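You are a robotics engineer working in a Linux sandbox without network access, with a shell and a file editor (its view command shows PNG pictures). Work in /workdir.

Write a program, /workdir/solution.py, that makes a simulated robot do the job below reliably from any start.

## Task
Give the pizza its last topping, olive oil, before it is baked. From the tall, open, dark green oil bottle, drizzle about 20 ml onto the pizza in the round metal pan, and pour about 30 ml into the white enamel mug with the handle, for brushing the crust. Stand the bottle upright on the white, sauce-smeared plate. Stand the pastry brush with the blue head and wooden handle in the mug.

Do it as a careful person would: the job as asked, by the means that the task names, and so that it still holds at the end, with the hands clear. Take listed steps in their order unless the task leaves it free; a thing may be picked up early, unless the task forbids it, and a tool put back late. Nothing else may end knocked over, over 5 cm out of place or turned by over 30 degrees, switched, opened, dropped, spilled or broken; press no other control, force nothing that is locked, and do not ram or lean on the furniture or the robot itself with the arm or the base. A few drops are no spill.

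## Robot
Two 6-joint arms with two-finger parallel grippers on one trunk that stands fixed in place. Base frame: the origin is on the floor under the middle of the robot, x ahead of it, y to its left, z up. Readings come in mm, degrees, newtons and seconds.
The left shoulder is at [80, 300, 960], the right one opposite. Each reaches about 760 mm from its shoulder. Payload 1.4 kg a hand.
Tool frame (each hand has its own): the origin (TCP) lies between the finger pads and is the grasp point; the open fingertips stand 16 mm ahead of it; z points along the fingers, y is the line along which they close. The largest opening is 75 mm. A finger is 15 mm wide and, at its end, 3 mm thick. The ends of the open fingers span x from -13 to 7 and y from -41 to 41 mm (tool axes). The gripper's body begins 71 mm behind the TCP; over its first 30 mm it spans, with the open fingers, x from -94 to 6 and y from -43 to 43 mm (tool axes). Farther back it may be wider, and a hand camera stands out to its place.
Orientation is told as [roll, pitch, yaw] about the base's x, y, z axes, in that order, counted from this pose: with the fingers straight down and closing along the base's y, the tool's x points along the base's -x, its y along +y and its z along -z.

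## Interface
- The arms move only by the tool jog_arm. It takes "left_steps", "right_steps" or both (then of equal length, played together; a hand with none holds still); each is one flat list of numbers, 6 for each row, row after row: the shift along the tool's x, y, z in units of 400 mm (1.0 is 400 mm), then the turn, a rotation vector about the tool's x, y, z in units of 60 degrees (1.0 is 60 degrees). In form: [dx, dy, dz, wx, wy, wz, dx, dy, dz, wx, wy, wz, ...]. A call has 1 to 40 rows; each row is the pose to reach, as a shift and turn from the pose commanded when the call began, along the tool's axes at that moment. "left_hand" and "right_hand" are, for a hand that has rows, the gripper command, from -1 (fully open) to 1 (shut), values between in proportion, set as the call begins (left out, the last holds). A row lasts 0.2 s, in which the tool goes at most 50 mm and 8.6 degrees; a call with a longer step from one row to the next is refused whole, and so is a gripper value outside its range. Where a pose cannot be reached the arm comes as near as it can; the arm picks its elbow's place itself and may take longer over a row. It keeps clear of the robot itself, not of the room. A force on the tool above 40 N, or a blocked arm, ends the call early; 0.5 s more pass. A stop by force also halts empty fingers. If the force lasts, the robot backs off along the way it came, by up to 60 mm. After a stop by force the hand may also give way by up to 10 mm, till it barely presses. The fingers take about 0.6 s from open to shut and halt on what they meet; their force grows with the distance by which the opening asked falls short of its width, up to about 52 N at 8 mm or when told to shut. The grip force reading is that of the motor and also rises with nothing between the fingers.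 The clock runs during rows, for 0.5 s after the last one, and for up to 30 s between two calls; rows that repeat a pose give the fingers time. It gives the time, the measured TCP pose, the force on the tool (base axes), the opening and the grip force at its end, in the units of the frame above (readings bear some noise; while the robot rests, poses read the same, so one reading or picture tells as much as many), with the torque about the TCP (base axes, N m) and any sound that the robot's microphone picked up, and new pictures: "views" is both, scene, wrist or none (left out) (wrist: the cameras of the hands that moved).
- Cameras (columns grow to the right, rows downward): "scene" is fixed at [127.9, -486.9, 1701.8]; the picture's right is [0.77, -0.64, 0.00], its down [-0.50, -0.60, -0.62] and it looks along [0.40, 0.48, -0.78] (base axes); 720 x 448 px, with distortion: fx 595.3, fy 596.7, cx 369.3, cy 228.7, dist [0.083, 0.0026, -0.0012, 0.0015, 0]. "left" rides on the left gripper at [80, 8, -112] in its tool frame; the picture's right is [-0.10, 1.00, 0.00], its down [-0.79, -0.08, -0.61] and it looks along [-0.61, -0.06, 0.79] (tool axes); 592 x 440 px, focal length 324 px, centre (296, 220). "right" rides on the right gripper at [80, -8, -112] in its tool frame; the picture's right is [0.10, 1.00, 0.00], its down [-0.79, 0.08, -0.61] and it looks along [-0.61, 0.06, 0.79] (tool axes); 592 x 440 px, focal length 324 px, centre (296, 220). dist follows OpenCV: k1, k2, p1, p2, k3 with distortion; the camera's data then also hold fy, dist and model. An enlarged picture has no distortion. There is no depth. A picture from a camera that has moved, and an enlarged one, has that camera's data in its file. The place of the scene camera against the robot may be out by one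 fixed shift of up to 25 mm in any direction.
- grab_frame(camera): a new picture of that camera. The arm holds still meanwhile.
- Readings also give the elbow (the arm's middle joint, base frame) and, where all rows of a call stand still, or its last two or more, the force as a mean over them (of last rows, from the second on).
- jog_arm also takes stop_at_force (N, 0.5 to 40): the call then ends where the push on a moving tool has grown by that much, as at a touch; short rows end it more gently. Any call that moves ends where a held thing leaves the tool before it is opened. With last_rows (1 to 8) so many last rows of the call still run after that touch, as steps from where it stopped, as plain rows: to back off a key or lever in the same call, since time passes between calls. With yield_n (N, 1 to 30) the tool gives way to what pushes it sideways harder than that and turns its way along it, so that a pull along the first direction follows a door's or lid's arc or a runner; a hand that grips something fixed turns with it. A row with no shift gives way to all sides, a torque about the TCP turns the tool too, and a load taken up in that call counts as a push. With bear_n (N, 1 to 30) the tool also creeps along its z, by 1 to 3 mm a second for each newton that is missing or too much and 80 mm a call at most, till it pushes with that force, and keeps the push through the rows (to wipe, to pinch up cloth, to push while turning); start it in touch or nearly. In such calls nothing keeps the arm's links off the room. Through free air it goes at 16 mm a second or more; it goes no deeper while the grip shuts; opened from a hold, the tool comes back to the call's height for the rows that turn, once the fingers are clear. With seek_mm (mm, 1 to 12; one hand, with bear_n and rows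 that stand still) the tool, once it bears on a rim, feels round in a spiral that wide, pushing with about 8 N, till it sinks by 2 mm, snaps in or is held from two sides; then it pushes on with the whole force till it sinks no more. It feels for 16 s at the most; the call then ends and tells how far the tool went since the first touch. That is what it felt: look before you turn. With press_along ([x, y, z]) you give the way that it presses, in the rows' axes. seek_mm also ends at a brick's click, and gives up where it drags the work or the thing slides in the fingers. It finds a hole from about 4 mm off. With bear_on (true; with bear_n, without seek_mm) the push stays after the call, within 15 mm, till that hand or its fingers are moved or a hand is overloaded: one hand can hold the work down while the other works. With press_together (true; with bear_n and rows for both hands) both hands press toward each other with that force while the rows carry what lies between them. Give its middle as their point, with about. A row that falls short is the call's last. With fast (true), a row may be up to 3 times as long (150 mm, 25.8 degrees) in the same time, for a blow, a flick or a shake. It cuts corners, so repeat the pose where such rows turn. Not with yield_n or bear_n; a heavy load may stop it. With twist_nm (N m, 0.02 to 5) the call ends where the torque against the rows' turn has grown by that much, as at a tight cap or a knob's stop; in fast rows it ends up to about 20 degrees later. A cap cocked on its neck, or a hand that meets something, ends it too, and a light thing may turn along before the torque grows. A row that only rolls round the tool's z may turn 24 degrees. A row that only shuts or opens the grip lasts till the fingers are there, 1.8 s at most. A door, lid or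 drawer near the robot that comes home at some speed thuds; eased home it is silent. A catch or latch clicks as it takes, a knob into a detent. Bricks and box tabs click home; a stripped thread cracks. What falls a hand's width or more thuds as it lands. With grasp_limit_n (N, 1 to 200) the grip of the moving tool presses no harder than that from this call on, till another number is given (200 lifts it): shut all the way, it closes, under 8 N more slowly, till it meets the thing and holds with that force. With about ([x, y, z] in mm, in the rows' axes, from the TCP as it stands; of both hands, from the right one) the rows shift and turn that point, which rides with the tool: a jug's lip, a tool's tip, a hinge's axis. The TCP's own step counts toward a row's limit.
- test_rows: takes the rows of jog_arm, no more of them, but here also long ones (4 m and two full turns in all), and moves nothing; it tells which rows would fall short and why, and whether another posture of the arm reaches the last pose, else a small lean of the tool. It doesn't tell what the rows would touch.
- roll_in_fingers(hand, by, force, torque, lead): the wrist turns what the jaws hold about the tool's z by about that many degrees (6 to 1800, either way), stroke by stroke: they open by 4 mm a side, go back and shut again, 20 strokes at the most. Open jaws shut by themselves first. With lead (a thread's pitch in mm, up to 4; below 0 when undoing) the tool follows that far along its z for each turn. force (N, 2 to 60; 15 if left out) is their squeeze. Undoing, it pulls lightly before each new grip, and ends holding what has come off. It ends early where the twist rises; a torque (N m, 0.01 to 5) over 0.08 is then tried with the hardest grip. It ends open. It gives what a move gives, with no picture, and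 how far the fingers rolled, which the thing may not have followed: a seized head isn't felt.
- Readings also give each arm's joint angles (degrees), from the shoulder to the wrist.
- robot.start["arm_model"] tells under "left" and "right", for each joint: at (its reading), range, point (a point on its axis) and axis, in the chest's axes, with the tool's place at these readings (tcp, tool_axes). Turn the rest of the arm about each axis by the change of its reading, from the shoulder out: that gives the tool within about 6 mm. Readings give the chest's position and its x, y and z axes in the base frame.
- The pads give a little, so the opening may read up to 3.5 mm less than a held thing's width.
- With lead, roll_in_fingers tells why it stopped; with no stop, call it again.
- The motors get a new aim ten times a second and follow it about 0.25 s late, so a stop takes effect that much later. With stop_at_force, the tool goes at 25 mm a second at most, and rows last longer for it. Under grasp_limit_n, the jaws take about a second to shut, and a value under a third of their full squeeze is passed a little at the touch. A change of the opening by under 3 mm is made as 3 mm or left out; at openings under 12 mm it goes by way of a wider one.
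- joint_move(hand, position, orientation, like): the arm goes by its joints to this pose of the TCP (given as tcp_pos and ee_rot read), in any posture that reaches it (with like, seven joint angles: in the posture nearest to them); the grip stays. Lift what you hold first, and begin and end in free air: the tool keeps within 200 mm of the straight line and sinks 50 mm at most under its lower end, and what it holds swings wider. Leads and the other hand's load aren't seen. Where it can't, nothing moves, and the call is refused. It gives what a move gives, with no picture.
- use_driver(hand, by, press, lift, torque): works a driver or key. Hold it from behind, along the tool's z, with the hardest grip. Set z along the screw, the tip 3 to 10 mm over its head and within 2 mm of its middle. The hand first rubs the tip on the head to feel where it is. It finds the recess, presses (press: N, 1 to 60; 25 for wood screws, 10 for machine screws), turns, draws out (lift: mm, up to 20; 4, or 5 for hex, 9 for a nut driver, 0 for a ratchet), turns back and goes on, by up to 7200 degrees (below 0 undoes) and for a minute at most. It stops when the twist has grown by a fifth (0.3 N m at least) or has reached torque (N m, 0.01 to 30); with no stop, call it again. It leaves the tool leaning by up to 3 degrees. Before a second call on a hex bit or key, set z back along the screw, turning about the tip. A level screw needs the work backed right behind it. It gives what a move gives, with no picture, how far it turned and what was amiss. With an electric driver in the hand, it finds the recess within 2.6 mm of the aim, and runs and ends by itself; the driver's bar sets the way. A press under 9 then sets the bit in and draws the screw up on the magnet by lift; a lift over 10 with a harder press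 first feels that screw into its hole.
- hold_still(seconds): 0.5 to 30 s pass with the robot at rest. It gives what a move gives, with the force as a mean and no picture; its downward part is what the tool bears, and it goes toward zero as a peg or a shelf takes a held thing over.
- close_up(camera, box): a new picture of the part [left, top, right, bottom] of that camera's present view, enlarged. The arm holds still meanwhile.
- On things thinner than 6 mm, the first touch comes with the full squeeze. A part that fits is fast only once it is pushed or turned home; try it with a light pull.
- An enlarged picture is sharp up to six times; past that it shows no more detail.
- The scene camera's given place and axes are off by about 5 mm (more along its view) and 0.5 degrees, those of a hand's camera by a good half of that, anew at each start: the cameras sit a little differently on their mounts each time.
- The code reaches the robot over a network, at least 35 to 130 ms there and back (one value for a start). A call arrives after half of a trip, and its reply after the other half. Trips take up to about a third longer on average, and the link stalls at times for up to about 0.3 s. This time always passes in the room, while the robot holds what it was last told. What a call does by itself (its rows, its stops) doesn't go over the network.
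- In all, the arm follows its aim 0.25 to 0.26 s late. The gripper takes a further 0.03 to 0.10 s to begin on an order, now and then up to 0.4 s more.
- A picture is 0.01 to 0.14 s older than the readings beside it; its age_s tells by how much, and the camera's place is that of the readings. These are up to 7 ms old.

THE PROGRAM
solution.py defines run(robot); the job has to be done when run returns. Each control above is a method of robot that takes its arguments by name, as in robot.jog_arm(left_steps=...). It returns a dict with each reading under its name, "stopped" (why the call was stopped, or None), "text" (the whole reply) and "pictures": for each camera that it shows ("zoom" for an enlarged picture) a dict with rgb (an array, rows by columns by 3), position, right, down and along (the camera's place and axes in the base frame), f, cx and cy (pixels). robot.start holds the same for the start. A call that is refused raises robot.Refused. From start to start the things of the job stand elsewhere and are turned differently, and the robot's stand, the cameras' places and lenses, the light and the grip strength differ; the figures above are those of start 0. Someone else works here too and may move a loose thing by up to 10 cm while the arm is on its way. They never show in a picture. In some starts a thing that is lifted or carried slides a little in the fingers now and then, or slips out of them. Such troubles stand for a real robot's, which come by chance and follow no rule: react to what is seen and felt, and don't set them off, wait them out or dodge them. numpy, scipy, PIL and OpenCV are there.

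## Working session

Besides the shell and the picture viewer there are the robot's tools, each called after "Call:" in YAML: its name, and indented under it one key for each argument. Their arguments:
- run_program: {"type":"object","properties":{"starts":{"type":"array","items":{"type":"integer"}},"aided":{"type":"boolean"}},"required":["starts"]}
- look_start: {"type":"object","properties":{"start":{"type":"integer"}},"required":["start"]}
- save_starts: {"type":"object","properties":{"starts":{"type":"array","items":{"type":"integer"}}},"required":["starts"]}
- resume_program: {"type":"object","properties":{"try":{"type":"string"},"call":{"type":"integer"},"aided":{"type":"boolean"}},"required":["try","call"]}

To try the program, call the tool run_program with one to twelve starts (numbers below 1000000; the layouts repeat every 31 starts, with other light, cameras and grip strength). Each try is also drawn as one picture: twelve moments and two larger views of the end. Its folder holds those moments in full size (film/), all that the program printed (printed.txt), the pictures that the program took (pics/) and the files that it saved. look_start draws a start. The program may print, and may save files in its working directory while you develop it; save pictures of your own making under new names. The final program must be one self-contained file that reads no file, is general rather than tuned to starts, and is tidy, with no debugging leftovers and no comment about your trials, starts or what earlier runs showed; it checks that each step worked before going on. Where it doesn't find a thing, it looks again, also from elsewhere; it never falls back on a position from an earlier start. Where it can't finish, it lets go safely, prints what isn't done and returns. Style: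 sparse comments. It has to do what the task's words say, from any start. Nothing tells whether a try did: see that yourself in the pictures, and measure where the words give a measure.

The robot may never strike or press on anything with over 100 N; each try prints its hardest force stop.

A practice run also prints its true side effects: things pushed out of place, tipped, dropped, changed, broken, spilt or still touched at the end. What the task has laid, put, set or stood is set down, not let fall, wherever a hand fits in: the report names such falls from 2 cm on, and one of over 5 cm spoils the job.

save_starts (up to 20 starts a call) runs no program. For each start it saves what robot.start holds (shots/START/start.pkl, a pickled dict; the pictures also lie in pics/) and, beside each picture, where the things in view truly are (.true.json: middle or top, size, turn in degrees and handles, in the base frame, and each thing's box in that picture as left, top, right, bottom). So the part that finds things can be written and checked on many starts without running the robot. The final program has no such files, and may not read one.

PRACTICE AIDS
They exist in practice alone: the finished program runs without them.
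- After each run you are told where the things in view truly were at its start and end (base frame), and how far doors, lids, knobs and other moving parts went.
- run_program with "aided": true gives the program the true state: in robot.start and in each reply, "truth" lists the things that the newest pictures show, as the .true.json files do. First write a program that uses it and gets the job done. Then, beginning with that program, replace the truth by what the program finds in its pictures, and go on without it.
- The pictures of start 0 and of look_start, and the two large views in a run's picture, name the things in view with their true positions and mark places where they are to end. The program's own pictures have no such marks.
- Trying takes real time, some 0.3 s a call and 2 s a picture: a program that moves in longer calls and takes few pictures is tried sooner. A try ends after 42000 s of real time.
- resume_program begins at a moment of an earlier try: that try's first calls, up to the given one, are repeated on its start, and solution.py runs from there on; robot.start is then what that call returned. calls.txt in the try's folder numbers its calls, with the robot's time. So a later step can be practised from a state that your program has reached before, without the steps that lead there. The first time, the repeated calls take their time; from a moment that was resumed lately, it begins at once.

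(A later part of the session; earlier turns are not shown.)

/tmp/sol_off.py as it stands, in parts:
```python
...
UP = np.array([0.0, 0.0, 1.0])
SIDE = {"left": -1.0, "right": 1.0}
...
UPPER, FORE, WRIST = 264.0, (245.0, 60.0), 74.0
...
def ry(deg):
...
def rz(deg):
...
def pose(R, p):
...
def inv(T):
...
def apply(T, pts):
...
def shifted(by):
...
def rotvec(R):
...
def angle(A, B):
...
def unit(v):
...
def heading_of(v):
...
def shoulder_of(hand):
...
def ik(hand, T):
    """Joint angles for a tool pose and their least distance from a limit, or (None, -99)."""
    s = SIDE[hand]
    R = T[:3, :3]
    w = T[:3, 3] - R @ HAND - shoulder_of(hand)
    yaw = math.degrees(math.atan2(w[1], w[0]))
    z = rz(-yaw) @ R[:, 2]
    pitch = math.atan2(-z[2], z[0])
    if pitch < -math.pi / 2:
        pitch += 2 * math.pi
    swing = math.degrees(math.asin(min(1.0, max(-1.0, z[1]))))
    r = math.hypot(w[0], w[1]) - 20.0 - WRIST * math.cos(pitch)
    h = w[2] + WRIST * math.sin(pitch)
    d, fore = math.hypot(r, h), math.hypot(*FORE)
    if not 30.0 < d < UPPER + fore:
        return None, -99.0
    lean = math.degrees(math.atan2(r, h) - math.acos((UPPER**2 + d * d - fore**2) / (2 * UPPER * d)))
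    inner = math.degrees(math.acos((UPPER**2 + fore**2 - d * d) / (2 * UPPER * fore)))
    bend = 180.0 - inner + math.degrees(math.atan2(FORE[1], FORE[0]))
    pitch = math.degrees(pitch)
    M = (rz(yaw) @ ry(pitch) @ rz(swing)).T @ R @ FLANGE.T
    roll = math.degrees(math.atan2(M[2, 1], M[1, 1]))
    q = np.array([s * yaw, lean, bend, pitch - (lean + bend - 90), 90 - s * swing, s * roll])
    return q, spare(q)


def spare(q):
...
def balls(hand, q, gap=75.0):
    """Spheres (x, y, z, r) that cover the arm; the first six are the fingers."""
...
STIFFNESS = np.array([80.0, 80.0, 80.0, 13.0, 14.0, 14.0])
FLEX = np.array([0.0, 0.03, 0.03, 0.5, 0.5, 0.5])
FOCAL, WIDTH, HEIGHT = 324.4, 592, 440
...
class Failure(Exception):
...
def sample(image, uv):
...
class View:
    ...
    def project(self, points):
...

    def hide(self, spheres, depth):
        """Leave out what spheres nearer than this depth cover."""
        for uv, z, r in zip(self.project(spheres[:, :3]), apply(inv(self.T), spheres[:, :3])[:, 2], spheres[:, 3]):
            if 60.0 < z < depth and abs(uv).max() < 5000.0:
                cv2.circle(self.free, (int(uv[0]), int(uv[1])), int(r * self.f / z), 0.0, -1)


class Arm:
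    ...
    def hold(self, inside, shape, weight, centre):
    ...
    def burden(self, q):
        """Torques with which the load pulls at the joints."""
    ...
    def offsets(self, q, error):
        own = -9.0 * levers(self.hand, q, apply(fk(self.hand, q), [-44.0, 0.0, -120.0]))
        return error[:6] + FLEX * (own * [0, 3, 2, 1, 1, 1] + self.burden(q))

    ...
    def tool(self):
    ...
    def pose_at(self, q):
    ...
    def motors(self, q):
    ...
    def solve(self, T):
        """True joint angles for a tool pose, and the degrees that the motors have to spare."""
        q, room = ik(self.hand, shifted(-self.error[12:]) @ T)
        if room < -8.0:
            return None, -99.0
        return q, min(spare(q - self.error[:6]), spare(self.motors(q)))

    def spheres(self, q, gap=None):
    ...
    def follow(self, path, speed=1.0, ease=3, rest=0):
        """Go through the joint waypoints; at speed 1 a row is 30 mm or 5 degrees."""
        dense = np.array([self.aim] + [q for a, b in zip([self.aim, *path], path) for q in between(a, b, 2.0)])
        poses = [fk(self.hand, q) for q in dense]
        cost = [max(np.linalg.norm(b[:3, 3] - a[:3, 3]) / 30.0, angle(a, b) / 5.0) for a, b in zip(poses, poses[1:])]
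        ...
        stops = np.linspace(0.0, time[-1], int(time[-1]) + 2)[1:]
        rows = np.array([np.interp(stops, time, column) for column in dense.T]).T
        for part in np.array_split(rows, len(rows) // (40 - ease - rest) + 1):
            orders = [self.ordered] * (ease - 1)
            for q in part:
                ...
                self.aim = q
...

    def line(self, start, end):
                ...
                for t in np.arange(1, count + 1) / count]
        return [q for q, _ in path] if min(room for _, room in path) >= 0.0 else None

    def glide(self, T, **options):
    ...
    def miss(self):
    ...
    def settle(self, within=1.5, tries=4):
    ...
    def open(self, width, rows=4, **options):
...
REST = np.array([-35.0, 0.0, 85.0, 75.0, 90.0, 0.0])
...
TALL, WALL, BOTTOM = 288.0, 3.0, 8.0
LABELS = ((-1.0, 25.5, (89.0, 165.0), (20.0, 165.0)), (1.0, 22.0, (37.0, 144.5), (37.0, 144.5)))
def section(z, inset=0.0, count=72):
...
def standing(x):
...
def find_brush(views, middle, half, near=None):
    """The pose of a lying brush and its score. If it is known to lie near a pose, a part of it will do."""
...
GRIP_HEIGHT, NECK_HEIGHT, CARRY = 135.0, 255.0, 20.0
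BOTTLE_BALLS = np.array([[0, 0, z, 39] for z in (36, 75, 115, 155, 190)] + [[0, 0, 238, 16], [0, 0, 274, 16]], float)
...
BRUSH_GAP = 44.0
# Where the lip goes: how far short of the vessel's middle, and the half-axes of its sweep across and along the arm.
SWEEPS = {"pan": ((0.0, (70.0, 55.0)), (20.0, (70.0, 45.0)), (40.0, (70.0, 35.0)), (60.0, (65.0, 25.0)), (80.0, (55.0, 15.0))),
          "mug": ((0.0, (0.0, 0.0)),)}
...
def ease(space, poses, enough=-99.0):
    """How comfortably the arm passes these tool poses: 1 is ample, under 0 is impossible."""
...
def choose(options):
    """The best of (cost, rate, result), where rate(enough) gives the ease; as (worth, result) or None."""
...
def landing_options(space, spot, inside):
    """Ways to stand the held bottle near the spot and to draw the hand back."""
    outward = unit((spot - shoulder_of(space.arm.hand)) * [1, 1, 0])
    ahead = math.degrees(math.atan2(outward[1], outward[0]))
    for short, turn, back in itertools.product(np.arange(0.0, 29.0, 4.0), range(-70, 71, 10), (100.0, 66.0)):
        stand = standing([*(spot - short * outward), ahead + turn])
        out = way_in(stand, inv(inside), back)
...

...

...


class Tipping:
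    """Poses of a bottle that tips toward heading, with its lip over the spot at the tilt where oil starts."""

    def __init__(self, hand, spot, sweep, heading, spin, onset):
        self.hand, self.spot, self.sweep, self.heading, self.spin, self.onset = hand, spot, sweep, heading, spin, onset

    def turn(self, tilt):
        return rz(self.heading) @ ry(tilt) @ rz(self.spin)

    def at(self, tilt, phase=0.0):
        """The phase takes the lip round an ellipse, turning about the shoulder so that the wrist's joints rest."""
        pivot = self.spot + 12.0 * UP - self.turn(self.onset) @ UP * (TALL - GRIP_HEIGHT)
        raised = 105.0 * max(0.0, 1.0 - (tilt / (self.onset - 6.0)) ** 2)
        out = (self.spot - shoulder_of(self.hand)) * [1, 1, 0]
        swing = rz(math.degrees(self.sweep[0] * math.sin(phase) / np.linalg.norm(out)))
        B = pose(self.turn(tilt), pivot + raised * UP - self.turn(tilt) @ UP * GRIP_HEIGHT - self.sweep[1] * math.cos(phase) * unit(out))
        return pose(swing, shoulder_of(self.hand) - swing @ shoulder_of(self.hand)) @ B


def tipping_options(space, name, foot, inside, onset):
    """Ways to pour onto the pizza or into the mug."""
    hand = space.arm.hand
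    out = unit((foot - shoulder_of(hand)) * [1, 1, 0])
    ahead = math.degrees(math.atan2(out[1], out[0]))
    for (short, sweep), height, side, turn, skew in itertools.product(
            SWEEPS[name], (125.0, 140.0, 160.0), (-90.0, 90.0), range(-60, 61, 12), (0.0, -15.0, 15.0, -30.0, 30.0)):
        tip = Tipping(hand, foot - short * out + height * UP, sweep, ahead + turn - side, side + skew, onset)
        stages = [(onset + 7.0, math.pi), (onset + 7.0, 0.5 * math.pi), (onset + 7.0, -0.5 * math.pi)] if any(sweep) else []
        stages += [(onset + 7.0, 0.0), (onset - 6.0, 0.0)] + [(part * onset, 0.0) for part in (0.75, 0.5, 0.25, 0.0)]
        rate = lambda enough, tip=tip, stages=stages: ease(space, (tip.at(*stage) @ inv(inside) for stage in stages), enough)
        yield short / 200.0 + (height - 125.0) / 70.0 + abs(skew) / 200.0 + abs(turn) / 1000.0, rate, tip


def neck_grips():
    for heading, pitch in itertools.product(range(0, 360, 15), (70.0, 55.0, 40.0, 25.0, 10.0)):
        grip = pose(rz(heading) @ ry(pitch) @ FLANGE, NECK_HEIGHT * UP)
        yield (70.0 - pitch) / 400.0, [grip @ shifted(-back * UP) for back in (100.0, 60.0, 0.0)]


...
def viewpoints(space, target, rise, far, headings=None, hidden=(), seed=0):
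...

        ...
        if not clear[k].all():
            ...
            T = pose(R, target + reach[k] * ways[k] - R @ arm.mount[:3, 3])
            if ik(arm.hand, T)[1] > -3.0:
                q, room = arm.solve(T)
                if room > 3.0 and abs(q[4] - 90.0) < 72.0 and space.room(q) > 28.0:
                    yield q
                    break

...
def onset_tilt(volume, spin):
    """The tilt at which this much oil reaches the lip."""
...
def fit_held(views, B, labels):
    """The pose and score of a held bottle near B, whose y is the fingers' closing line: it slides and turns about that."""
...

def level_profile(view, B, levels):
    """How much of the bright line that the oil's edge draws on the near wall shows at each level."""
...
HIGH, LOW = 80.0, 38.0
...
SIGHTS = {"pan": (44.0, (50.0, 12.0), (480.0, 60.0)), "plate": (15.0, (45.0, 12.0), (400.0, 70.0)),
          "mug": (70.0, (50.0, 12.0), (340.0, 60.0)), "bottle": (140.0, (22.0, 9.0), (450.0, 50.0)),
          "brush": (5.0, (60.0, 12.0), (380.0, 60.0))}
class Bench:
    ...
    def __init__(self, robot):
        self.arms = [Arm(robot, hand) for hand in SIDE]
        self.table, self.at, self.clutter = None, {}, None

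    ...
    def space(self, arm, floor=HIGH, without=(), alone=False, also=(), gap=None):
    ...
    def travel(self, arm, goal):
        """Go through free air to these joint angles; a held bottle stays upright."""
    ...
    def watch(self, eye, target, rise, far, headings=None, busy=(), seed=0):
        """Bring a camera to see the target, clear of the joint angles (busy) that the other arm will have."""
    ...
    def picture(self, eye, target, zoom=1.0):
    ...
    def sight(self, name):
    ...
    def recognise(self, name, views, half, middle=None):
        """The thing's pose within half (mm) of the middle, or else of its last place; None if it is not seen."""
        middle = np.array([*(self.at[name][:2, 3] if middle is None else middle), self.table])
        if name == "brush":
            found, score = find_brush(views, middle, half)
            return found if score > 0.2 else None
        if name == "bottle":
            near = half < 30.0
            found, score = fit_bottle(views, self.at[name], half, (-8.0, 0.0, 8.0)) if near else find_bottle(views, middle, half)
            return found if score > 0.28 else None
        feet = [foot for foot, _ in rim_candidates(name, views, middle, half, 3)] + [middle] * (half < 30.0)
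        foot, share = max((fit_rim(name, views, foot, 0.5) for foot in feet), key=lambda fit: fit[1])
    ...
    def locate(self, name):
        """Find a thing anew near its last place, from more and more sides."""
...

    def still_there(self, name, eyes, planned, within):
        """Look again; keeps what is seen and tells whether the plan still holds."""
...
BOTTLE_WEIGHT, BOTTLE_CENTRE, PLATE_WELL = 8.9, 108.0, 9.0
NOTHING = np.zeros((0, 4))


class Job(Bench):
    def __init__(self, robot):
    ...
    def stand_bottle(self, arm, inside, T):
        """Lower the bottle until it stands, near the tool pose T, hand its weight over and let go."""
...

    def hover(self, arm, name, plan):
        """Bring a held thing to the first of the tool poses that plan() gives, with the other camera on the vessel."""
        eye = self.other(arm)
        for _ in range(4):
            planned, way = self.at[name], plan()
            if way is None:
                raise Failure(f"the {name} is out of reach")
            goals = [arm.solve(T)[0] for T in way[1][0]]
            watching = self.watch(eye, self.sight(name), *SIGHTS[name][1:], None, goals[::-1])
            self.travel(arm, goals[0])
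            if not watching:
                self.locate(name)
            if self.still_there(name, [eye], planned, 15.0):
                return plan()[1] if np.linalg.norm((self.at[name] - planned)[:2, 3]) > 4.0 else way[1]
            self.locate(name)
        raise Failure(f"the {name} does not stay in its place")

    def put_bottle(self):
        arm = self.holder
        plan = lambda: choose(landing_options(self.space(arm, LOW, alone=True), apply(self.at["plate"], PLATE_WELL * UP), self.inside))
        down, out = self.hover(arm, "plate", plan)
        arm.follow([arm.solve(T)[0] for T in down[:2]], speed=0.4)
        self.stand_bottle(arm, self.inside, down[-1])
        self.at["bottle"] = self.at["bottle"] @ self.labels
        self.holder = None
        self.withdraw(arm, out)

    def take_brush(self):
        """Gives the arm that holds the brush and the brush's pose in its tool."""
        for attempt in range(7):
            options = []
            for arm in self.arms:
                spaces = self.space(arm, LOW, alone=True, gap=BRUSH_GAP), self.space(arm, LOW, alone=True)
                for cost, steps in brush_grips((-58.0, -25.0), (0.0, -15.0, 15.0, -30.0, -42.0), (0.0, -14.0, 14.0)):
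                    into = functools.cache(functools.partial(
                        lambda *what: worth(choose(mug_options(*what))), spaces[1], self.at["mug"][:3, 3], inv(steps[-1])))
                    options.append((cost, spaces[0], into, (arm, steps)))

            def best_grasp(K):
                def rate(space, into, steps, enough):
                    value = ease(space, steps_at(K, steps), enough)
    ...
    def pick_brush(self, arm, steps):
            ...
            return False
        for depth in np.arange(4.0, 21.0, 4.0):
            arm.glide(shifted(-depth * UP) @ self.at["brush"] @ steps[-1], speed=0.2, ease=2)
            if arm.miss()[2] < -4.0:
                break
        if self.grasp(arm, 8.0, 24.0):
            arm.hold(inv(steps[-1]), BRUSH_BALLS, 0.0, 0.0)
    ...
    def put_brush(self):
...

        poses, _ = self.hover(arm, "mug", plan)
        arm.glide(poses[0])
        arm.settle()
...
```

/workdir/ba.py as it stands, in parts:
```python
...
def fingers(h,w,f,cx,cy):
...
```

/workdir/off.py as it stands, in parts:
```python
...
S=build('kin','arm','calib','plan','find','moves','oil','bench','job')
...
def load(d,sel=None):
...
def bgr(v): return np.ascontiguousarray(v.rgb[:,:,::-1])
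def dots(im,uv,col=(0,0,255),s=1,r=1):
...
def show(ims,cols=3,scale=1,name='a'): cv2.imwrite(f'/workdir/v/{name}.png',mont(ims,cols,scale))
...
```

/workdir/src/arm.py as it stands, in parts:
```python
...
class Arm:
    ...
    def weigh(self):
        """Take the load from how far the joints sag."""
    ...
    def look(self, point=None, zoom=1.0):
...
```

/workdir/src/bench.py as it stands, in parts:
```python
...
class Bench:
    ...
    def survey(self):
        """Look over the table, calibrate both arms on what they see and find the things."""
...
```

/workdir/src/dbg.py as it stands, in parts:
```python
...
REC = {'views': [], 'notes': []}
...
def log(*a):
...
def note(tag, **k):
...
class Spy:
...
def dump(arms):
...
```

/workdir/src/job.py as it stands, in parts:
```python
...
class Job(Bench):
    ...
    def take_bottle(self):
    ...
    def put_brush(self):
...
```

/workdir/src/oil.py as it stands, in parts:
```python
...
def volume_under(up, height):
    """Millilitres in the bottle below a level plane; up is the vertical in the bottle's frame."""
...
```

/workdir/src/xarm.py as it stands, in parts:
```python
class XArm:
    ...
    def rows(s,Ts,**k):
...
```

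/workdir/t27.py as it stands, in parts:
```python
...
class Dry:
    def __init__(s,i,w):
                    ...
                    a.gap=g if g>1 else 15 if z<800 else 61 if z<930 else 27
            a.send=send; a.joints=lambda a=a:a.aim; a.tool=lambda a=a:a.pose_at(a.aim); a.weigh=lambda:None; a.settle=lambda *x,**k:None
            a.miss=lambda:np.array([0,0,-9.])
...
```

```bash
cd /workdir; python - <<'E'
def sub(f,*pairs):
    s=open(f).read()
    for a,b in pairs:
        assert s.count(a)==1,(f,a,s.count(a))
        s=s.replace(a,b)
    open(f,'w').write(s)
open('ed.py','w').write('''def sub(f,*pairs):
    f='/workdir/src/'+f+'.py'; s=open(f).read()
    for a,b in pairs:
        assert s.count(a)==1,(f,a,s.count(a))
        s=s.replace(a,b)
    open(f,'w').write(s)
def cut(f,a,b,new):
    f='/workdir/src/'+f+'.py'; s=open(f).read(); i=s.index(a); j=s.index(b,i) if b else len(s)
    open(f,'w').write(s[:i]+new+s[j:])
''')
from ed import sub,cut
sub('kin',
('"""Joint angles for a tool pose and their least distance from a limit, or (None, -99)."""','"""Joint angles for a tool pose, and the mm by which the arm could stretch farther."""'),
('''    d, fore = math.hypot(r, h), math.hypot(*FORE)
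    if not 30.0 < d < UPPER + fore:
        return None, -99.0
''','''    fore = math.hypot(*FORE)
    d = min(max(math.hypot(r, h), 30.0), UPPER + fore - 0.01)
'''),
('    return q, spare(q)\n','    return q, UPPER + fore - math.hypot(r, h)\n'),
('yaw = math.degrees(math.atan2(w[1], w[0]))','yaw = heading_of(w)'))
sub('arm',
('return error[:6] + FLEX * (own * [0, 3, 2, 1, 1, 1] + self.burden(q))','return error[:6] + FLEX * own'),
('FLEX = np.array([0.0, 0.03, 0.03, 0.5, 0.5, 0.5])','FLEX = np.array([0.0, 0.09, 0.06, 0.5, 0.5, 0.5])'),
('''        q, room = ik(self.hand, shifted(-self.error[12:]) @ T)
        if room < -8.0:
            return None, -99.0
        return q, min(spare(q - self.error[:6]), spare(self.motors(q)))
''','''        q, stretch = ik(self.hand, shifted(-self.error[12:]) @ T)
        room = min(spare(q - self.error[:6]), 0.6 * stretch)
        return q, min(room, spare(self.motors(q))) if room > -9.0 else room
'''),
('''        rows = np.array([np.interp(stops, time, column) for column in dense.T]).T
        for part''','''        self.play(np.array([np.interp(stops, time, column) for column in dense.T]).T, ease, rest)

    def play(self, rows, ease=2, rest=0):
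        """Go through joint angles that lie a row apart, smoothed over ease rows."""
        for part'''),
('min(room for _, room in path) >= 0.0 else None','min(room for _, room in path) > -9.0 else None'),
('''    def hide(self, spheres, depth):''','''    def cover(self, points):
        """Leave out what the hull of these points covers."""
        cv2.fillConvexPoly(self.free, cv2.convexHull(self.project(points).astype(np.int32)), 0.0)

    def hide(self, spheres, depth):'''))
sub('moves',
('ahead = math.degrees(math.atan2(outward[1], outward[0]))\n    for short, turn, back','for short, turn, back'),
('stand = standing([*(spot - short * outward), ahead + turn])','stand = standing([*(spot - short * outward), heading_of(outward) + turn])'),
('''            if ik(arm.hand, T)[1] > -3.0:
                q, room = arm.solve(T)
                if room > 3.0 and abs(q[4] - 90.0) < 72.0 and space.room(q) > 28.0:
                    yield q
                    break''','''            q, room = arm.solve(T)
            if room > 3.0 and abs(q[4] - 90.0) < 72.0 and space.room(q) > 28.0:
                yield q
                break'''),
('# Where the lip goes: how far short of the vessel\'s middle, and the half-axes of its sweep across and along the arm.',
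 '# Where the lip goes: how far short of the vessel\'s middle, and how far to each side, across and along the arm.'))
cut('moves','class Tipping','def neck_grips','''class Tipping:
    """Poses of a bottle that tips toward heading, with its lip over the spot at the tilt where oil starts."""

    def __init__(self, hand, spot, sweep, heading, spin, onset):
        self.hand, self.spot, self.sweep, self.heading, self.spin, self.onset = hand, spot, sweep, heading, spin, onset

    def turn(self, tilt):
        return rz(self.heading) @ ry(tilt) @ rz(self.spin)

    def at(self, tilt, across=0.0, along=0.0):
        """Across (-1 to 1) turns about the shoulder, so that a stroke leaves the tilt alone."""
        pivot = self.spot + 12.0 * UP - self.turn(self.onset) @ UP * (TALL - GRIP_HEIGHT)
        raised = 105.0 * max(0.0, 1.0 - (tilt / (self.onset - 6.0)) ** 2)
        out = (self.spot - shoulder_of(self.hand)) * [1, 1, 0]
        swing = rz(math.degrees(self.sweep[0] * across / np.linalg.norm(out)))
        B = pose(self.turn(tilt), pivot + raised * UP - self.turn(tilt) @ UP * GRIP_HEIGHT + self.sweep[1] * along * unit(out))
        return pose(swing, shoulder_of(self.hand) - swing @ shoulder_of(self.hand)) @ B

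    def stages(self):
        """From upright to the deepest tilt and through the strokes."""
        stages = [(part * self.onset, -1.0) for part in (0.0, 0.25, 0.5, 0.75, 0.92)] + [(self.onset + 7.0, -1.0)]
        if any(self.sweep):
            stages += [(self.onset + 7.0, -1.0, 1.0), (self.onset + 7.0, 1.0, -1.0), (self.onset + 7.0, 1.0, 1.0)]
        return stages


def tipping_options(space, name, foot, inside, onset):
    """Ways to pour onto the pizza or into the mug."""
    hand = space.arm.hand
    out = unit((foot - shoulder_of(hand)) * [1, 1, 0])
    for (short, sweep), height, side, turn, skew in itertools.product(
            SWEEPS[name], (125.0, 140.0, 160.0), (-90.0, 90.0), range(-60, 61, 12), (0.0, -15.0, 15.0, -30.0, 30.0)):
        tip = Tipping(hand, foot - short * out + height * UP, sweep, heading_of(out) + turn - side, side + skew, onset)
        rate = lambda enough, tip=tip: ease(space, (tip.at(*stage) @ inv(inside) for stage in tip.stages()[::-1]), enough)
        yield short / 200.0 + (height - 125.0) / 70.0 + abs(skew) / 200.0 + abs(turn) / 1000.0, rate, tip


''')
cut('bench','''    def still_there''',None,'''    def still_there(self, name, eyes, planned):
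        """Look again and keep what is seen; tells whether a plan made for that pose still holds."""
        found = self.recognise(name, [self.picture(eye, self.sight(name)) for eye in eyes], 12.0)
        if found is not None:
            self.at[name] = found
        self.lost = found is None
        return not self.lost and np.linalg.norm((found - planned)[:2, 3]) < 16.0 and angle(found, planned) < 12.0

    def reach(self, arm, name, steps, gap=75.0):
        """Go through the steps (tool poses in the thing's frame), looking before each; False if the thing has moved."""
        planned, other = self.at[name], self.other(arm)
        goals = [arm.solve(planned @ step)[0] for step in steps]
        eyes = [arm]
        if name == "bottle":
            sides = [heading_of((planned @ steps[-1])[:, 2]) + turn for turn in (-75.0, 75.0)]
            if abs(arm.aim - REST).max() > 1.0:
                self.travel(arm, REST)
            eyes += [other] * self.watch(other, self.sight(name), *SIGHTS[name][1:], (sides, 25.0), goals)
        self.travel(arm, goals[0])
        for k, step in enumerate(steps[1:]):
            if not self.still_there(name, eyes, planned) or arm.solve(self.at[name] @ steps[-1])[1] < -3.0:
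                self.withdraw(arm, [planned @ back for back in steps[:k + 1]])
                if self.lost:
                    self.locate(name)
                return False
            if gap < 75.0 and k == len(steps) - 2:
                arm.open(gap)
            arm.glide(self.at[name] @ step, speed=0.4)
            if name == "bottle" or k < len(steps) - 2:
                arm.settle()
        return True

    def withdraw(self, arm, poses):
        """Back along the poses from the last to the first, keeping the offset that the tool has from the last."""
        offset = arm.pose_at(arm.aim) @ inv(poses[-1])
        if len(poses) > 1:
            arm.follow([arm.solve(offset @ T)[0] for T in poses[-2::-1]], speed=0.5)
''')
sub('bench',
('self.table, self.at, self.clutter = None, {}, None','self.table, self.at, self.clutter, self.lost = None, {}, None, False'),
('''            found, score = find_brush(views, middle, half)
            return found if score > 0.2 else None
        if name == "bottle":
            near = half < 30.0
''','''            found, score = find_brush(views, middle, half, self.at[name] if near else None)
            return found if score > (0.55 if near else 0.33) else None
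        if name == "bottle":
'''),
('''else middle), self.table])
''','''else middle), self.table])
        near = half < 30.0
'''),
('[middle] * (half < 30.0)','[middle] * near'))
cut('job','    def hover','    def take_brush','''    def hover(self, arm, name, plan):
        """Bring a held thing to the first of the tool poses that plan() gives, with the other camera on the vessel.

        Gives the vessel's pose for which the plan was made, and the plan."""
        eye = self.other(arm)
        for _ in range(4):
            planned, way = self.at[name], plan()
            if way is None:
                raise Failure(f"the {name} is out of reach")
            goals = [arm.solve(T)[0] for T in way[1][0]]
            watching = self.watch(eye, self.sight(name), *SIGHTS[name][1:], None, goals[::-1])
            self.travel(arm, goals[0])
            if not watching:
                self.locate(name)
            if self.still_there(name, [eye], planned):
                return planned, way[1]
            if self.lost:
                self.locate(name)
        raise Failure(f"the {name} does not stay in its place")

    def gauge(self, low=60.0, high=215.0):
        """Show the bottle to the other camera: notes how it sits in the hand, and gives the oil's level."""
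        arm, eye, s = self.holder, self.other(self.holder), SIDE[self.holder.hand]
        levels = np.arange(low, high, 0.2)
        for n, turn in enumerate((108.0, 125.0, 95.0, 15.0)):
            B = standing([480.0, 0.0, self.table + 110.0, 65.0 * s])
            q, target = arm.solve(B @ inv(self.inside))[0], apply(B, 145.0 * UP)
            if not self.watch(eye, target, (25.0, 3.0), (260.0, 25.0), ([turn * s], 6.0), [q], n):
                continue
            self.travel(arm, q)
            arm.settle()
            views = [self.picture(eye, target, zoom) for zoom in (1.0, 2.0)]
            for view, finger in itertools.product(views, (FINGER, FINGER * [1, -1, 1])):
                if apply(inv(arm.tool()), view.T[:3, 3])[1] * finger[0, 1] > 0.0:
                    view.cover(apply(arm.tool(), finger))
            B, score = fit_held(views, arm.tool() @ self.inside, self.labels)
            level, clear = oil_level(views[1], B @ self.labels, levels)
            if score > 0.18:
                self.refit(inv(arm.tool()) @ B)
                if clear:
                    return level
        raise Failure("cannot see the oil's level")

    def refit(self, seen):
        """Follow a slide of the bottle between the fingers."""
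        middle, turn = GRIP_HEIGHT * UP, rotvec(self.inside[:3, :3].T @ seen[:3, :3])[1]
        slide = (apply(inv(self.inside) @ seen, middle) - middle) * [1, 0, 1]
        if np.linalg.norm(slide) > 3.0 or abs(turn) > 1.5:
            self.inside = self.inside @ pose(ry(turn), middle + slide) @ shifted(-middle)
            self.holder.hold(self.inside, BOTTLE_BALLS, self.holder.weight, BOTTLE_CENTRE)

    def tipping(self, name, volume):
        arm = self.holder
        best = choose(tipping_options(self.space(arm, LOW, alone=True), name, self.at[name][:3, 3], self.inside, onset_tilt(volume, 90.0)))
        return best and (best[0], ([best[1].at(*stage) @ inv(self.inside) for stage in best[1].stages()], best[1]))

    def pour(self, name, tip, planned, tilt, seconds, along):
        """Tip the bottle to this tilt for so long, in one stroke; False if the vessel has moved before."""
        arm, ready = self.holder, tilt - 9.0
        joints = lambda tilt, across, by: arm.solve(by @ tip.at(tilt, across, along) @ inv(self.inside))[0]
        by = self.at[name] @ inv(planned)
        arm.follow([joints(t, -1.0, by) for t in np.linspace(0.0, ready, 16)], speed=0.6, ease=5, rest=2)
        there, across = self.still_there(name, [self.other(arm)], planned), -1.0
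        if there:
            self.probe(ready)
            time, across = np.arange(0.2, seconds + 2.7, 0.2), 1.0
            tilts = np.interp(time, [0.0, 0.8, 1.4, 1.4 + seconds, 2.2 + seconds], [ready, tilt - 2.5, tilt, tilt, ready])
            arm.play(np.array([joints(t, x, by) for t, x in zip(tilts, 2.0 * time / time[-1] - 1.0)]), rest=6)
        arm.follow([joints(t, across * t / ready, by) for t in np.linspace(ready, 0.0, 16)], speed=0.6)
        return there

    def put_bottle(self):
        arm = self.holder
        plan = lambda: choose(landing_options(self.space(arm, LOW, alone=True), apply(self.at["plate"], PLATE_WELL * UP), self.inside))
        planned, (down, out) = self.hover(arm, "plate", plan)
        down = [self.at["plate"] @ inv(planned) @ T for T in down]
        arm.follow([arm.solve(T)[0] for T in down[:2]], speed=0.4)
        self.stand_bottle(arm, self.inside, down[-1])
        self.at["bottle"] = self.at["bottle"] @ self.labels
        self.holder = None
        self.withdraw(arm, out)
        self.travel(arm, REST)

''')
sub('job',
('''        for depth in np.arange(4.0, 21.0, 4.0):
            arm.glide(shifted(-depth * UP) @ self.at["brush"] @ steps[-1], speed=0.2, ease=2)
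            if arm.miss()[2] < -4.0:
                break
''','''        for depth in np.arange(8.0, 33.0, 6.0):
            before = arm.tool()[2, 3]
            arm.glide(shifted(-depth * UP) @ self.at["brush"] @ steps[-1], speed=0.2, ease=2)
            if before - arm.tool()[2, 3] < 2.0 and arm.miss()[2] < -9.0:
                break
'''),
('''        poses, _ = self.hover(arm, "mug", plan)
''','''        planned, (poses, _) = self.hover(arm, "mug", plan)
        poses = [self.at["mug"] @ inv(planned) @ T for T in poses]
'''),
('NOTHING = np.zeros((0, 4))\n','''NOTHING = np.zeros((0, 4))
# The corners of a finger on the bottle, with a margin.
FINGER = np.array([[x, y, z] for z, xs, ys in ((21, (-18, 12), (27, 39)), (-71, (-102, 12), (27, 62))) for x in xs for y in ys], float)
'''))
cut('oil','def level_profile',None,'''def oil_level(view, B, levels):
    """The level at which the oil's edge draws a bright line on the near wall, and whether that is beyond doubt."""
    eye, up = apply(inv(B), view.T[:3, 3]), B[2, :3]
    rings = np.array([section(z, WALL, 180) for z in levels])
    rings[..., 2] -= rings[..., :2] @ up[:2] / up[2]
    normals = unit(np.cross(np.roll(rings, -1, 1) - np.roll(rings, 1, 1), UP))
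    open_ = (normals * unit((eye - rings) * [1, 1, 0])).sum(2) > 0.3
    glass = rings + unit(eye - rings) * 1.4 * WALL
    for side, half, _, (_, top) in LABELS:
        open_ &= (side * glass[..., 1] < 0.0) | (abs(glass[..., 0]) > half + 1.5) | (glass[..., 2] > top + 3.0)
    pixel = view.f / np.linalg.norm(eye - rings[len(rings) // 2].mean(0))
    red = cv2.GaussianBlur(view.log[..., 0], (0, 0), max(0.6, 0.2 * pixel))
    below, on, above = (sample(red, view.project(apply(B, rings + rise * UP))) for rise in (-1.2, 0.0, 1.2))
    open_ &= sample(view.free, view.project(apply(B, rings))) > 0.99
    share = (np.clip(on - np.maximum(below, above), 0.0, 0.15) / 0.15 * open_).sum(1) / (open_.sum(1) + 10.0)
    apart = abs(levels - levels[share.argmax()])
    level = float(np.average(levels, weights=share**2 * (apart < 1.0) + 1e-12))
    return level, share.max() > max(0.12, 1.7 * share[apart > 2.5].max())
''')
E
cat > t33.py <<'E'
from off import *
ims=[]
for st in sys.argv[1:]:
    rec,A,V=load(sorted(glob.glob(f'runs/011_start{st}'))[0])
    for n,k in [(n,k) for t,n,k in rec['notes'] if t=='gauge']:
        Bl=k['B']; z=k['tool'][:3,2]; q=round(np.degrees(np.arctan2(*(Bl[:3,:3].T@z)[[1,0]]))/90); face=S.standing([0,0,0,90*q]); B=Bl@face; labels=S.inv(face)
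        hq=S.ik('right',k['tool'])[0]; sp=S.balls('right',hq,61.5)
        for v in V[n:n+2]:
            v.hide(sp,S.apply(S.inv(v.T),S.apply(B,[0,0,150]))[2])
            for f in (S.FINGER,S.FINGER*[1,-1,1]):
                if S.apply(S.inv(k['tool']),v.T[:3,3])[1]*f[0,1]>0: v.cover(S.apply(k['tool'],f))
        C,s=S.fit_held(V[n:n+2],B,labels); L=np.arange(60,215,.2); v=V[n+1]
        l,c=S.oil_level(v,C@labels,L); print(st,'%.2f %.2f'%(s,l),c)
        im=(bgr(v)*(0.5+0.5*v.free[...,None])).astype(np.uint8); dots(im,v.project(S.apply(C@labels,S.section(l,3,36))),(255,255,0),r=1.2); ims.append(im)
show([ims[i] for i in (0,2,3,5,6,8)],3,.8)
E
python t33.py 0 1 19
```

```text
0 0.29 152.83 True
0 0.30 111.90 True
0 0.26 157.43 False
1 0.33 146.03 False
1 0.36 102.03 True
1 0.34 94.27 False
19 0.36 170.20 True
19 0.36 122.60 True
19 0.36 83.17 True
```

View /workdir/v/a.png

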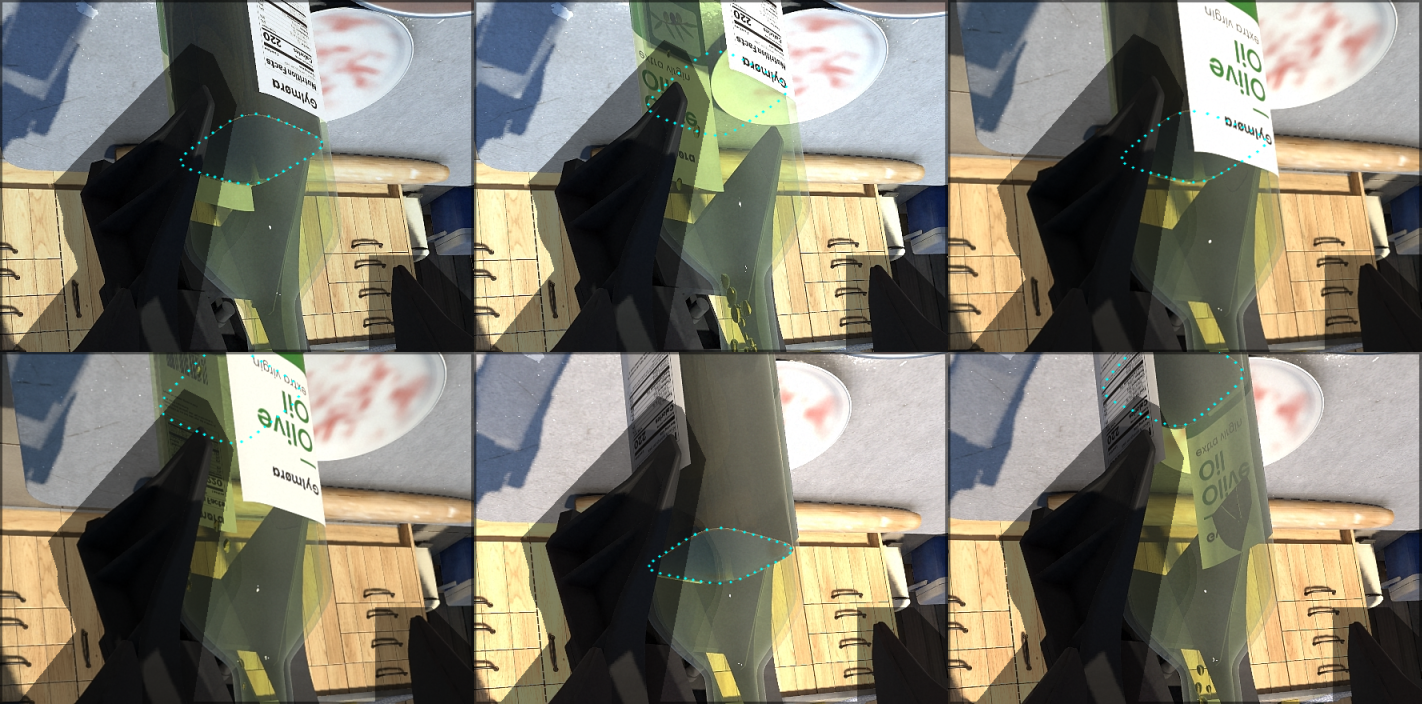

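```bash
cd /workdir; cat > t34.py <<'E'
from off import *
ims=[]
def prof(view,B,levels,W,far=False):
    eye, up = S.apply(S.inv(B), view.T[:3, 3]), B[2, :3]
    rings = np.array([S.section(z, S.WALL, 180) for z in levels])
    rings[..., 2] -= rings[..., :2] @ up[:2] / up[2]
    normals = S.unit(np.cross(np.roll(rings, -1, 1) - np.roll(rings, 1, 1), S.UP))
    open_ = (normals * S.unit((eye - rings) * [1, 1, 0])).sum(2) > 0.3
    glass = rings + S.unit(eye - rings) * 1.4 * S.WALL
    for side, half, _, (_, top) in S.LABELS:
        open_ &= (side * glass[..., 1] < 0.0) | (abs(glass[..., 0]) > half + 1.5) | (glass[..., 2] > top + 3.0)
    pixel = view.f / np.linalg.norm(eye - rings[len(rings) // 2].mean(0))
    red = cv2.GaussianBlur(view.log, (0, 0), max(0.6, 0.2 * pixel))
    below, on, above = (S.sample(red, view.project(S.apply(B, rings + rise * S.UP))) for rise in (-1.2, 0.0, 1.2))
    open_ &= S.sample(view.free, view.project(S.apply(B, rings))) > 0.99
    return below,on,above,open_
for st in sys.argv[1:]:
    rec,A,V=load(sorted(glob.glob(f'runs/011_start{st}'))[0])
    for n,k in [(n,k) for t,n,k in rec['notes'] if t=='gauge'][:2]:
        Bl=k['B']; z=k['tool'][:3,2]; q=round(np.degrees(np.arctan2(*(Bl[:3,:3].T@z)[[1,0]]))/90); face=S.standing([0,0,0,90*q]); B=Bl@face; labels=S.inv(face)
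        hq=S.ik('right',k['tool'])[0]; sp=S.balls('right',hq,61.5)
        for v in V[n:n+2]: v.hide(sp,S.apply(S.inv(v.T),S.apply(B,[0,0,150]))[2])
        C,s=S.fit_held(V[n:n+2],B,labels); L=np.arange(90,215,.2); v=V[n+1]
        b,o,a,op=prof(v,C@labels,L,None); out=[]
        for W,top in (((1,0,0),.15),((1,0,-1),.1),((1,-1,0),.05)):
            W=np.float32(W); r=np.clip(o@W-np.maximum(b@W,a@W),0,top)/top; p=(r*op).sum(1)/(op.sum(1)+10); i=p.argmax(); out.append('%.1f %.2f/%.2f'%(L[i],p[i],p[abs(L-L[i])>2.5].max()))
            if W[2]<0: j=i
        print(st,*out,op[j].sum(),(100*(o-(a+b)/2)[j][op[j]].mean(0)),sep=' | ')
        uv=v.project(S.apply(C@labels,S.section(L[j],3,180)[op[j]])).mean(0).astype(int)
        ims.append(cv2.resize(cv2.convertScaleAbs(bgr(v)[max(0,uv[1]-45):uv[1]+45,uv[0]-70:uv[0]+70],alpha=2),None,fx=4,fy=4,interpolation=cv2.INTER_CUBIC))
show(ims,3,1)
E
python t34.py 0 1 19
```

```text
0 | 153.0 0.59/0.15 | 152.8 0.46/0.07 | 152.8 0.30/0.11 | 74 | [15.2 12.1  6.7]
0 | 112.0 0.81/0.21 | 111.6 0.73/0.08 | 111.8 0.61/0.09 | 44 | [29.7 23.7 14.8]
1 | 128.0 0.32/0.32 | 145.4 0.32/0.10 | 145.4 0.30/0.09 | 28 | [12.4  9.5  6.5]
1 | 102.2 0.79/0.29 | 101.8 0.72/0.07 | 101.6 0.69/0.11 | 40 | [43.8 37.  30.4]
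19 | 169.8 0.52/0.06 | 170.0 0.30/0.10 | 170.0 0.29/0.07 | 83 | [21.5 17.7 12.2]
19 | 122.6 0.59/0.07 | 122.2 0.42/0.06 | 122.2 0.30/0.05 | 45 | [10.1  7.4  3.7]
```

View /workdir/v/a.png

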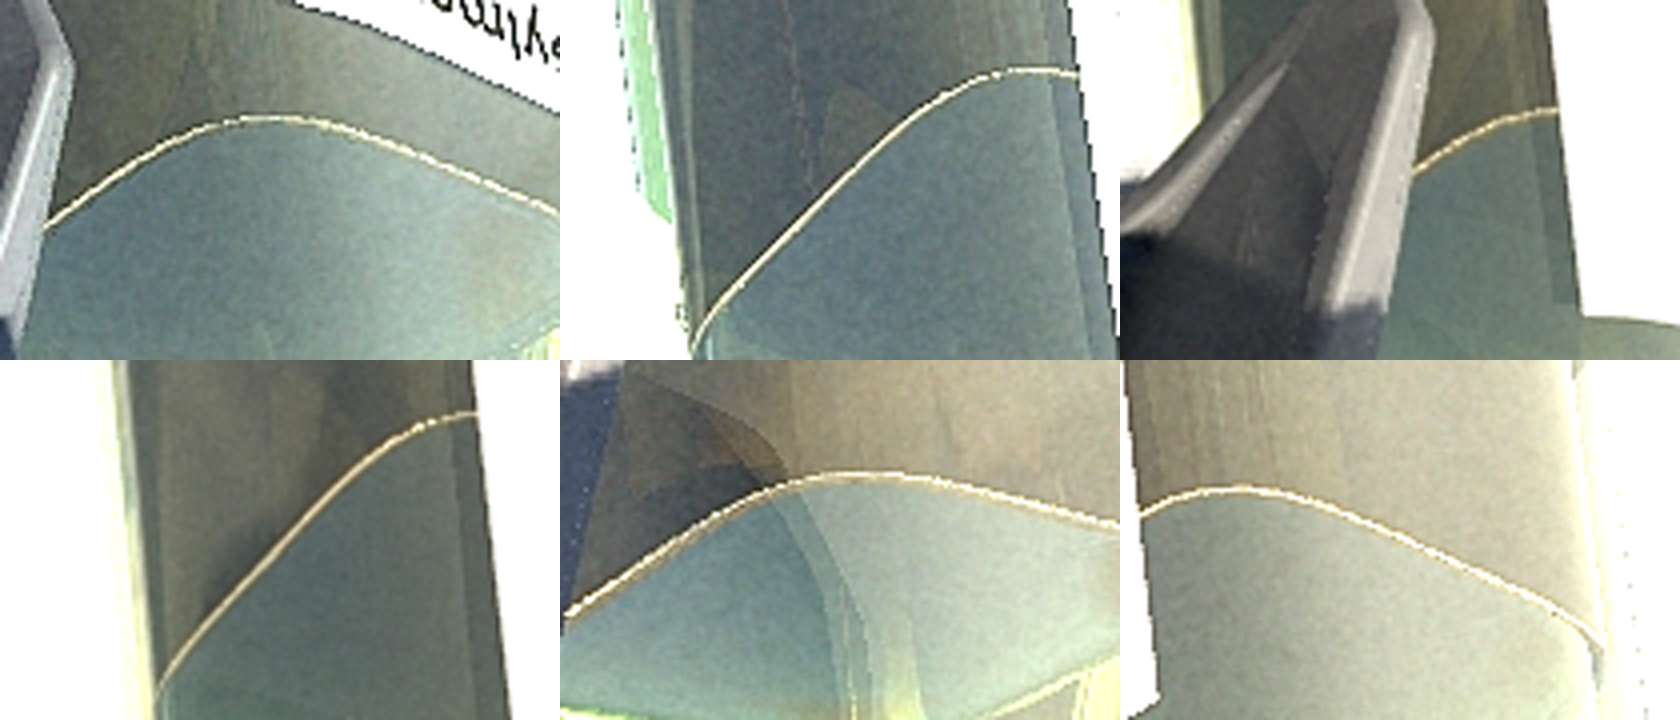

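```bash
cd /workdir; python - <<'E'
from ed import sub,cut
cut('arm','    def cover','    def hide','')
cut('job','# The corners of a finger','\n\nclass Job','')
cut('job','            for view, finger in','            B, score = fit_held','')
cut('oil','    red = cv2','    apart =','''    tones = cv2.GaussianBlur(view.log, (0, 0), max(0.6, 0.2 * pixel)) @ np.float32([[7.0, 16.0], [0.0, 0.0], [0.0, -16.0]])
    below, on, above = (sample(tones, view.project(apply(B, rings + rise * UP))) for rise in (-1.2, 0.0, 1.2))
    open_ &= sample(view.free, view.project(apply(B, rings))) > 0.99
    share = (np.clip((on - np.maximum(below, above)).min(2), 0.0, 1.0) * open_).sum(1) / (open_.sum(1) + 10.0)
''')
sub('oil',('draws a bright line','draws a bright orange line'))
E
sed -i '/for f in (S.FINGER/,+1d' t33.py; python t33.py 0 1 19
cat > src/x6.py <<'E'


def traced(cls, name, show=lambda a, r: r):
    f = getattr(cls, name) if isinstance(cls, type) else globals()[name]
    def g(*a, **k):
        t = _time.time(); r = f(*a, **k); log(name, show(a, r), 'n%d' % len(REC['views'])); return r
    if isinstance(cls, type): setattr(cls, name, g)
    else: globals()[name] = g
pz = lambda T: None if T is None else np.r_[T[:3, 3], heading_of(T[:, 0])]
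traced(None, 'fit_bottle', lambda a, r: (pz(r[0]), round(r[1], 2)))
traced(None, 'find_brush', lambda a, r: (pz(r[0]), round(r[1], 2)))
traced(None, 'fit_held', lambda a, r: (note('gauge', B=a[1], labels=a[2], C=r[0]), apply(inv(a[1]) @ r[0], 135 * UP) - 135 * UP, rotvec((inv(a[1]) @ r[0])[:3, :3]), round(r[1], 2)))
traced(None, 'oil_level')
traced(Bench, 'recognise', lambda a, r: (a[1], pz(r)))
traced(Bench, 'watch', lambda a, r: (a[1].hand, r, a[1].aim))
traced(Arm, 'settle', lambda a, r: (a[0].hand, a[0].clock, a[0].tool()[:3, 3], a[0].miss()))
traced(Arm, 'glide', lambda a, r: (a[0].hand, a[0].clock, a[0].tool()[:3, 3], a[0].miss()))
traced(Arm, 'open', lambda a, r: (a[0].hand, a[0].clock, a[0].gap, a[0].miss()))
traced(Arm, 'weigh', lambda a, r: a[0].weight)
E
cat > src/x7.py <<'E'


class X(Job):
    def probe(self, ready):
        B = self.holder.tool() @ self.inside
        self.late = math.degrees(math.acos(B[2, 2])) - ready
        log('probe', '%.2f' % self.late, self.holder.miss(), self.holder.aim - self.holder.joints(), apply(B, TALL * UP))
        eye = self.other(self.holder); note('ready', B=B, labels=self.labels); self.picture(eye, apply(B, 200 * UP), 1.0)


def run(robot):
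    robot = Spy(robot); job = X(robot)
    try:
        job.survey(); log('table', job.table, {n: pz(T) for n, T in job.at.items()})
        job.take_bottle(); V = volume_under(UP, job.gauge()); job.holder.weigh()
        for name, tests in (('pan', ((-1.0, 1.0), (2.5, 1.0), (3.5, 1.0), (3.5, 1.0), (3.5, 2.0))), ('mug', ((2.5, 1.0), (3.5, 1.0), (3.5, 1.0), (4.5, 0.6), (3.0, 3.0)))):
            way, at = job.tipping(name, V), job.at[name]
            for n, (over, seconds) in enumerate(tests):
                job.hover(job.holder, name, lambda: way); tip = way[1][1]
                on = onset_tilt(V, tip.spin)
                ok = job.pour(name, tip, at, on + over, seconds, (0, 1, -1, .5, -.5)[n])
                W = volume_under(UP, job.gauge())
                log('PASS', name, ok, 'spin %d V %.1f onset %.2f over %.1f T %.1f late %.2f -> %.1f' % (tip.spin, V, on, over, seconds, job.late, V - W)); V = W
        job.put_bottle()
        eye = job.arms[0]; job.watch(eye, job.sight('mug'), (55.0, 5.0), (250.0, 30.0)); eye.look(job.sight('mug') - 40 * UP, 2.0)
        job.put_brush()
        for a in job.arms: job.travel(a, REST)
    except Failure as e:
        print('FAIL', e)
    finally:
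        dump(job.arms)
E
sed -i 's/a.weigh=lambda:None;/a.weigh=lambda:None; a.look=None;/' t27.py; python t27.py 0 2>&1 | cut -c1-150; ./mk.sh kin.py arm.py calib.py plan.py find.py moves.py oil.py bench.py job.py dbg.py x6.py x7.py
```

```text
0 0.29 152.93 True
0 0.30 111.85 True
0 0.25 195.88 False
1 0.33 145.62 True
1 0.34 101.85 True
1 0.33 98.07 False
19 0.35 169.87 True
19 0.35 122.41 True
19 0.35 83.02 True
0 | ok | r@[  0. 135.] p23 | l@[-49.  11.] p76 | sim 109 cpu 4
1 | ok | r@[  0. 135.] p20 | l@[15. 12.] p69 | shift_brush:True [-30.   0.] 60 t7 | l@[-58.  12.] p70 | sim 146 cpu 13
2 | ok | r@[  0. 135.] p12 | l@[-67.  10.] p90 | sim 124 cpu 3
3 | ok | r@[  0. 135.] p23 | l@[-58.  12.] p70 | sim 108 cpu 4
4 | ok | r@[  0. 135.] p23 | l@[15. 10.] p75 | shift_brush:True [-60.   0.] 30 t3 | l@[-49.  10.] p90 | sim 140 cpu 8
5 | ok | r@[  0. 135.] p23 | l@[15. 10.] p75 | shift_brush:True [-60. -30.] 30 t6 | l@[-67.  10.] p90 | sim 147 cpu 10
6 | ok | r@[  0. 135.] p23 | l@[15. 12.] p69 | shift_brush:True [0. 0.] 90 t7 | l@[-58.  12.] p70 | sim 148 cpu 12
7 | ok | r@[  0. 135.] p23 | l@[15. 12.] p69 | shift_brush:True [0. 0.] 60 t5 | l@[-67.  11.] p76 | sim 142 cpu 10
8 | ok | r@[  0. 135.] p12 | l@[-16.  11.] p76 | sim 117 cpu 4
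9 | ok | r@[  0. 135.] p23 | l@[15. 10.] p75 | shift_brush:True [0. 0.] 60 t3 | l@[-67.  10.] p90 | sim 150 cpu 7
10 | ok | r@[  0. 135.] p23 | l@[-34.  10.] p90 | sim 113 cpu 8
11 | ok | r@[  0. 135.] p23 | l@[15. 10.] p75 | shift_brush:True [-30.   0.] 90 t4 | l@[-67.  10.] p90 | sim 161 cpu 8
12 | ok | r@[  0. 135.] p23 | l@[-49.  10.] p90 | sim 125 cpu 4
13 | ok | r@[  0. 135.] p16 | l@[15. 10.] p75 | shift_brush:True [0. 0.] 60 t2 | l@[-49.  10.] p90 | sim 150 cpu 5
14 | ok | r@[  0. 135.] p23 | l@[-58.  10.] p75 | sim 110 cpu 4
15 | ok | r@[  0. 135.] p20 | l@[-67.  10.] p90 | sim 116 cpu 4
16 | ok | r@[  0. 135.] p23 | l@[20. 10.] p60 | shift_brush:True [-90. -30.] 60 t4 | l@[-49.  11.] p76 | sim 138 cpu 9
17 | ok | r@[  0. 135.] p23 | l@[15. 12.] p69 | shift_brush:True [-30.   0.] 60 t6 | l@[-58.  12.] p70 | sim 148 cpu 9
18 | ok | r@[  0. 135.] p23 | l@[-67.  10.] p90 | sim 118 cpu 7
19 | ok | r@[  0. 135.] p23 | l@[15. 10.] p75 | shift_brush:True [-60.   0.] 90 t5 | l@[-67.  10.] p90 | sim 152 cpu 9
20 | ok | l@[  0. 255.] p10 | shift_bottle:True [ 0. -0.] 22 t20 | r@[  0. 135.] p23 | l@[-67.  10.] p90 | sim 148 cpu 27
21 | ok | r@[  0. 135.] p23 | l@[-67.  10.] p90 | sim 123 cpu 6
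22 | ok | r@[  0. 135.] p23 | l@[-49.  10.] p90 | sim 107 cpu 4
23 | ok | r@[  0. 135.] p12 | l@[-49.  11.] p76 | sim 120 cpu 3
24 | ok | l@[  0. 135.] p23 | l@[-67.  10.] p90 | sim 111 cpu 8
25 | ok | r@[  0. 135.] p23 | l@[15. 10.] p75 | shift_brush:True [-30.   0.] 60 t3 | l@[-67.  10.] p90 | sim 155 cpu 11
26 | ok | l@[  0. 135.] p23 | l@[15. 12.] p57 | shift_brush:True [-30.   0.] 0 t5 | l@[-49.  10.] p90 | sim 134 cpu 14
27 | ok | r@[  0. 135.] p20 | l@[-58.  12.] p70 | sim 108 cpu 4
28 | ok | r@[  0. 135.] p23 | l@[15. 10.] p75 | shift_brush:True [0. 0.] 60 t2 | l@[-67.  10.] p90 | sim 151 cpu 8
29 | ok | l@[  0. 255.] p25 | shift_bottle:True [-0. -0.] 22 t16 | r@[  0. 135.] p23 | l@[-67.  10.] p90 | sim 147 cpu 23
30 | ok | r@[  0. 135.] p23 | l@[-67.  10.] p90 | sim 116 cpu 9
1622 ../solution.py
```

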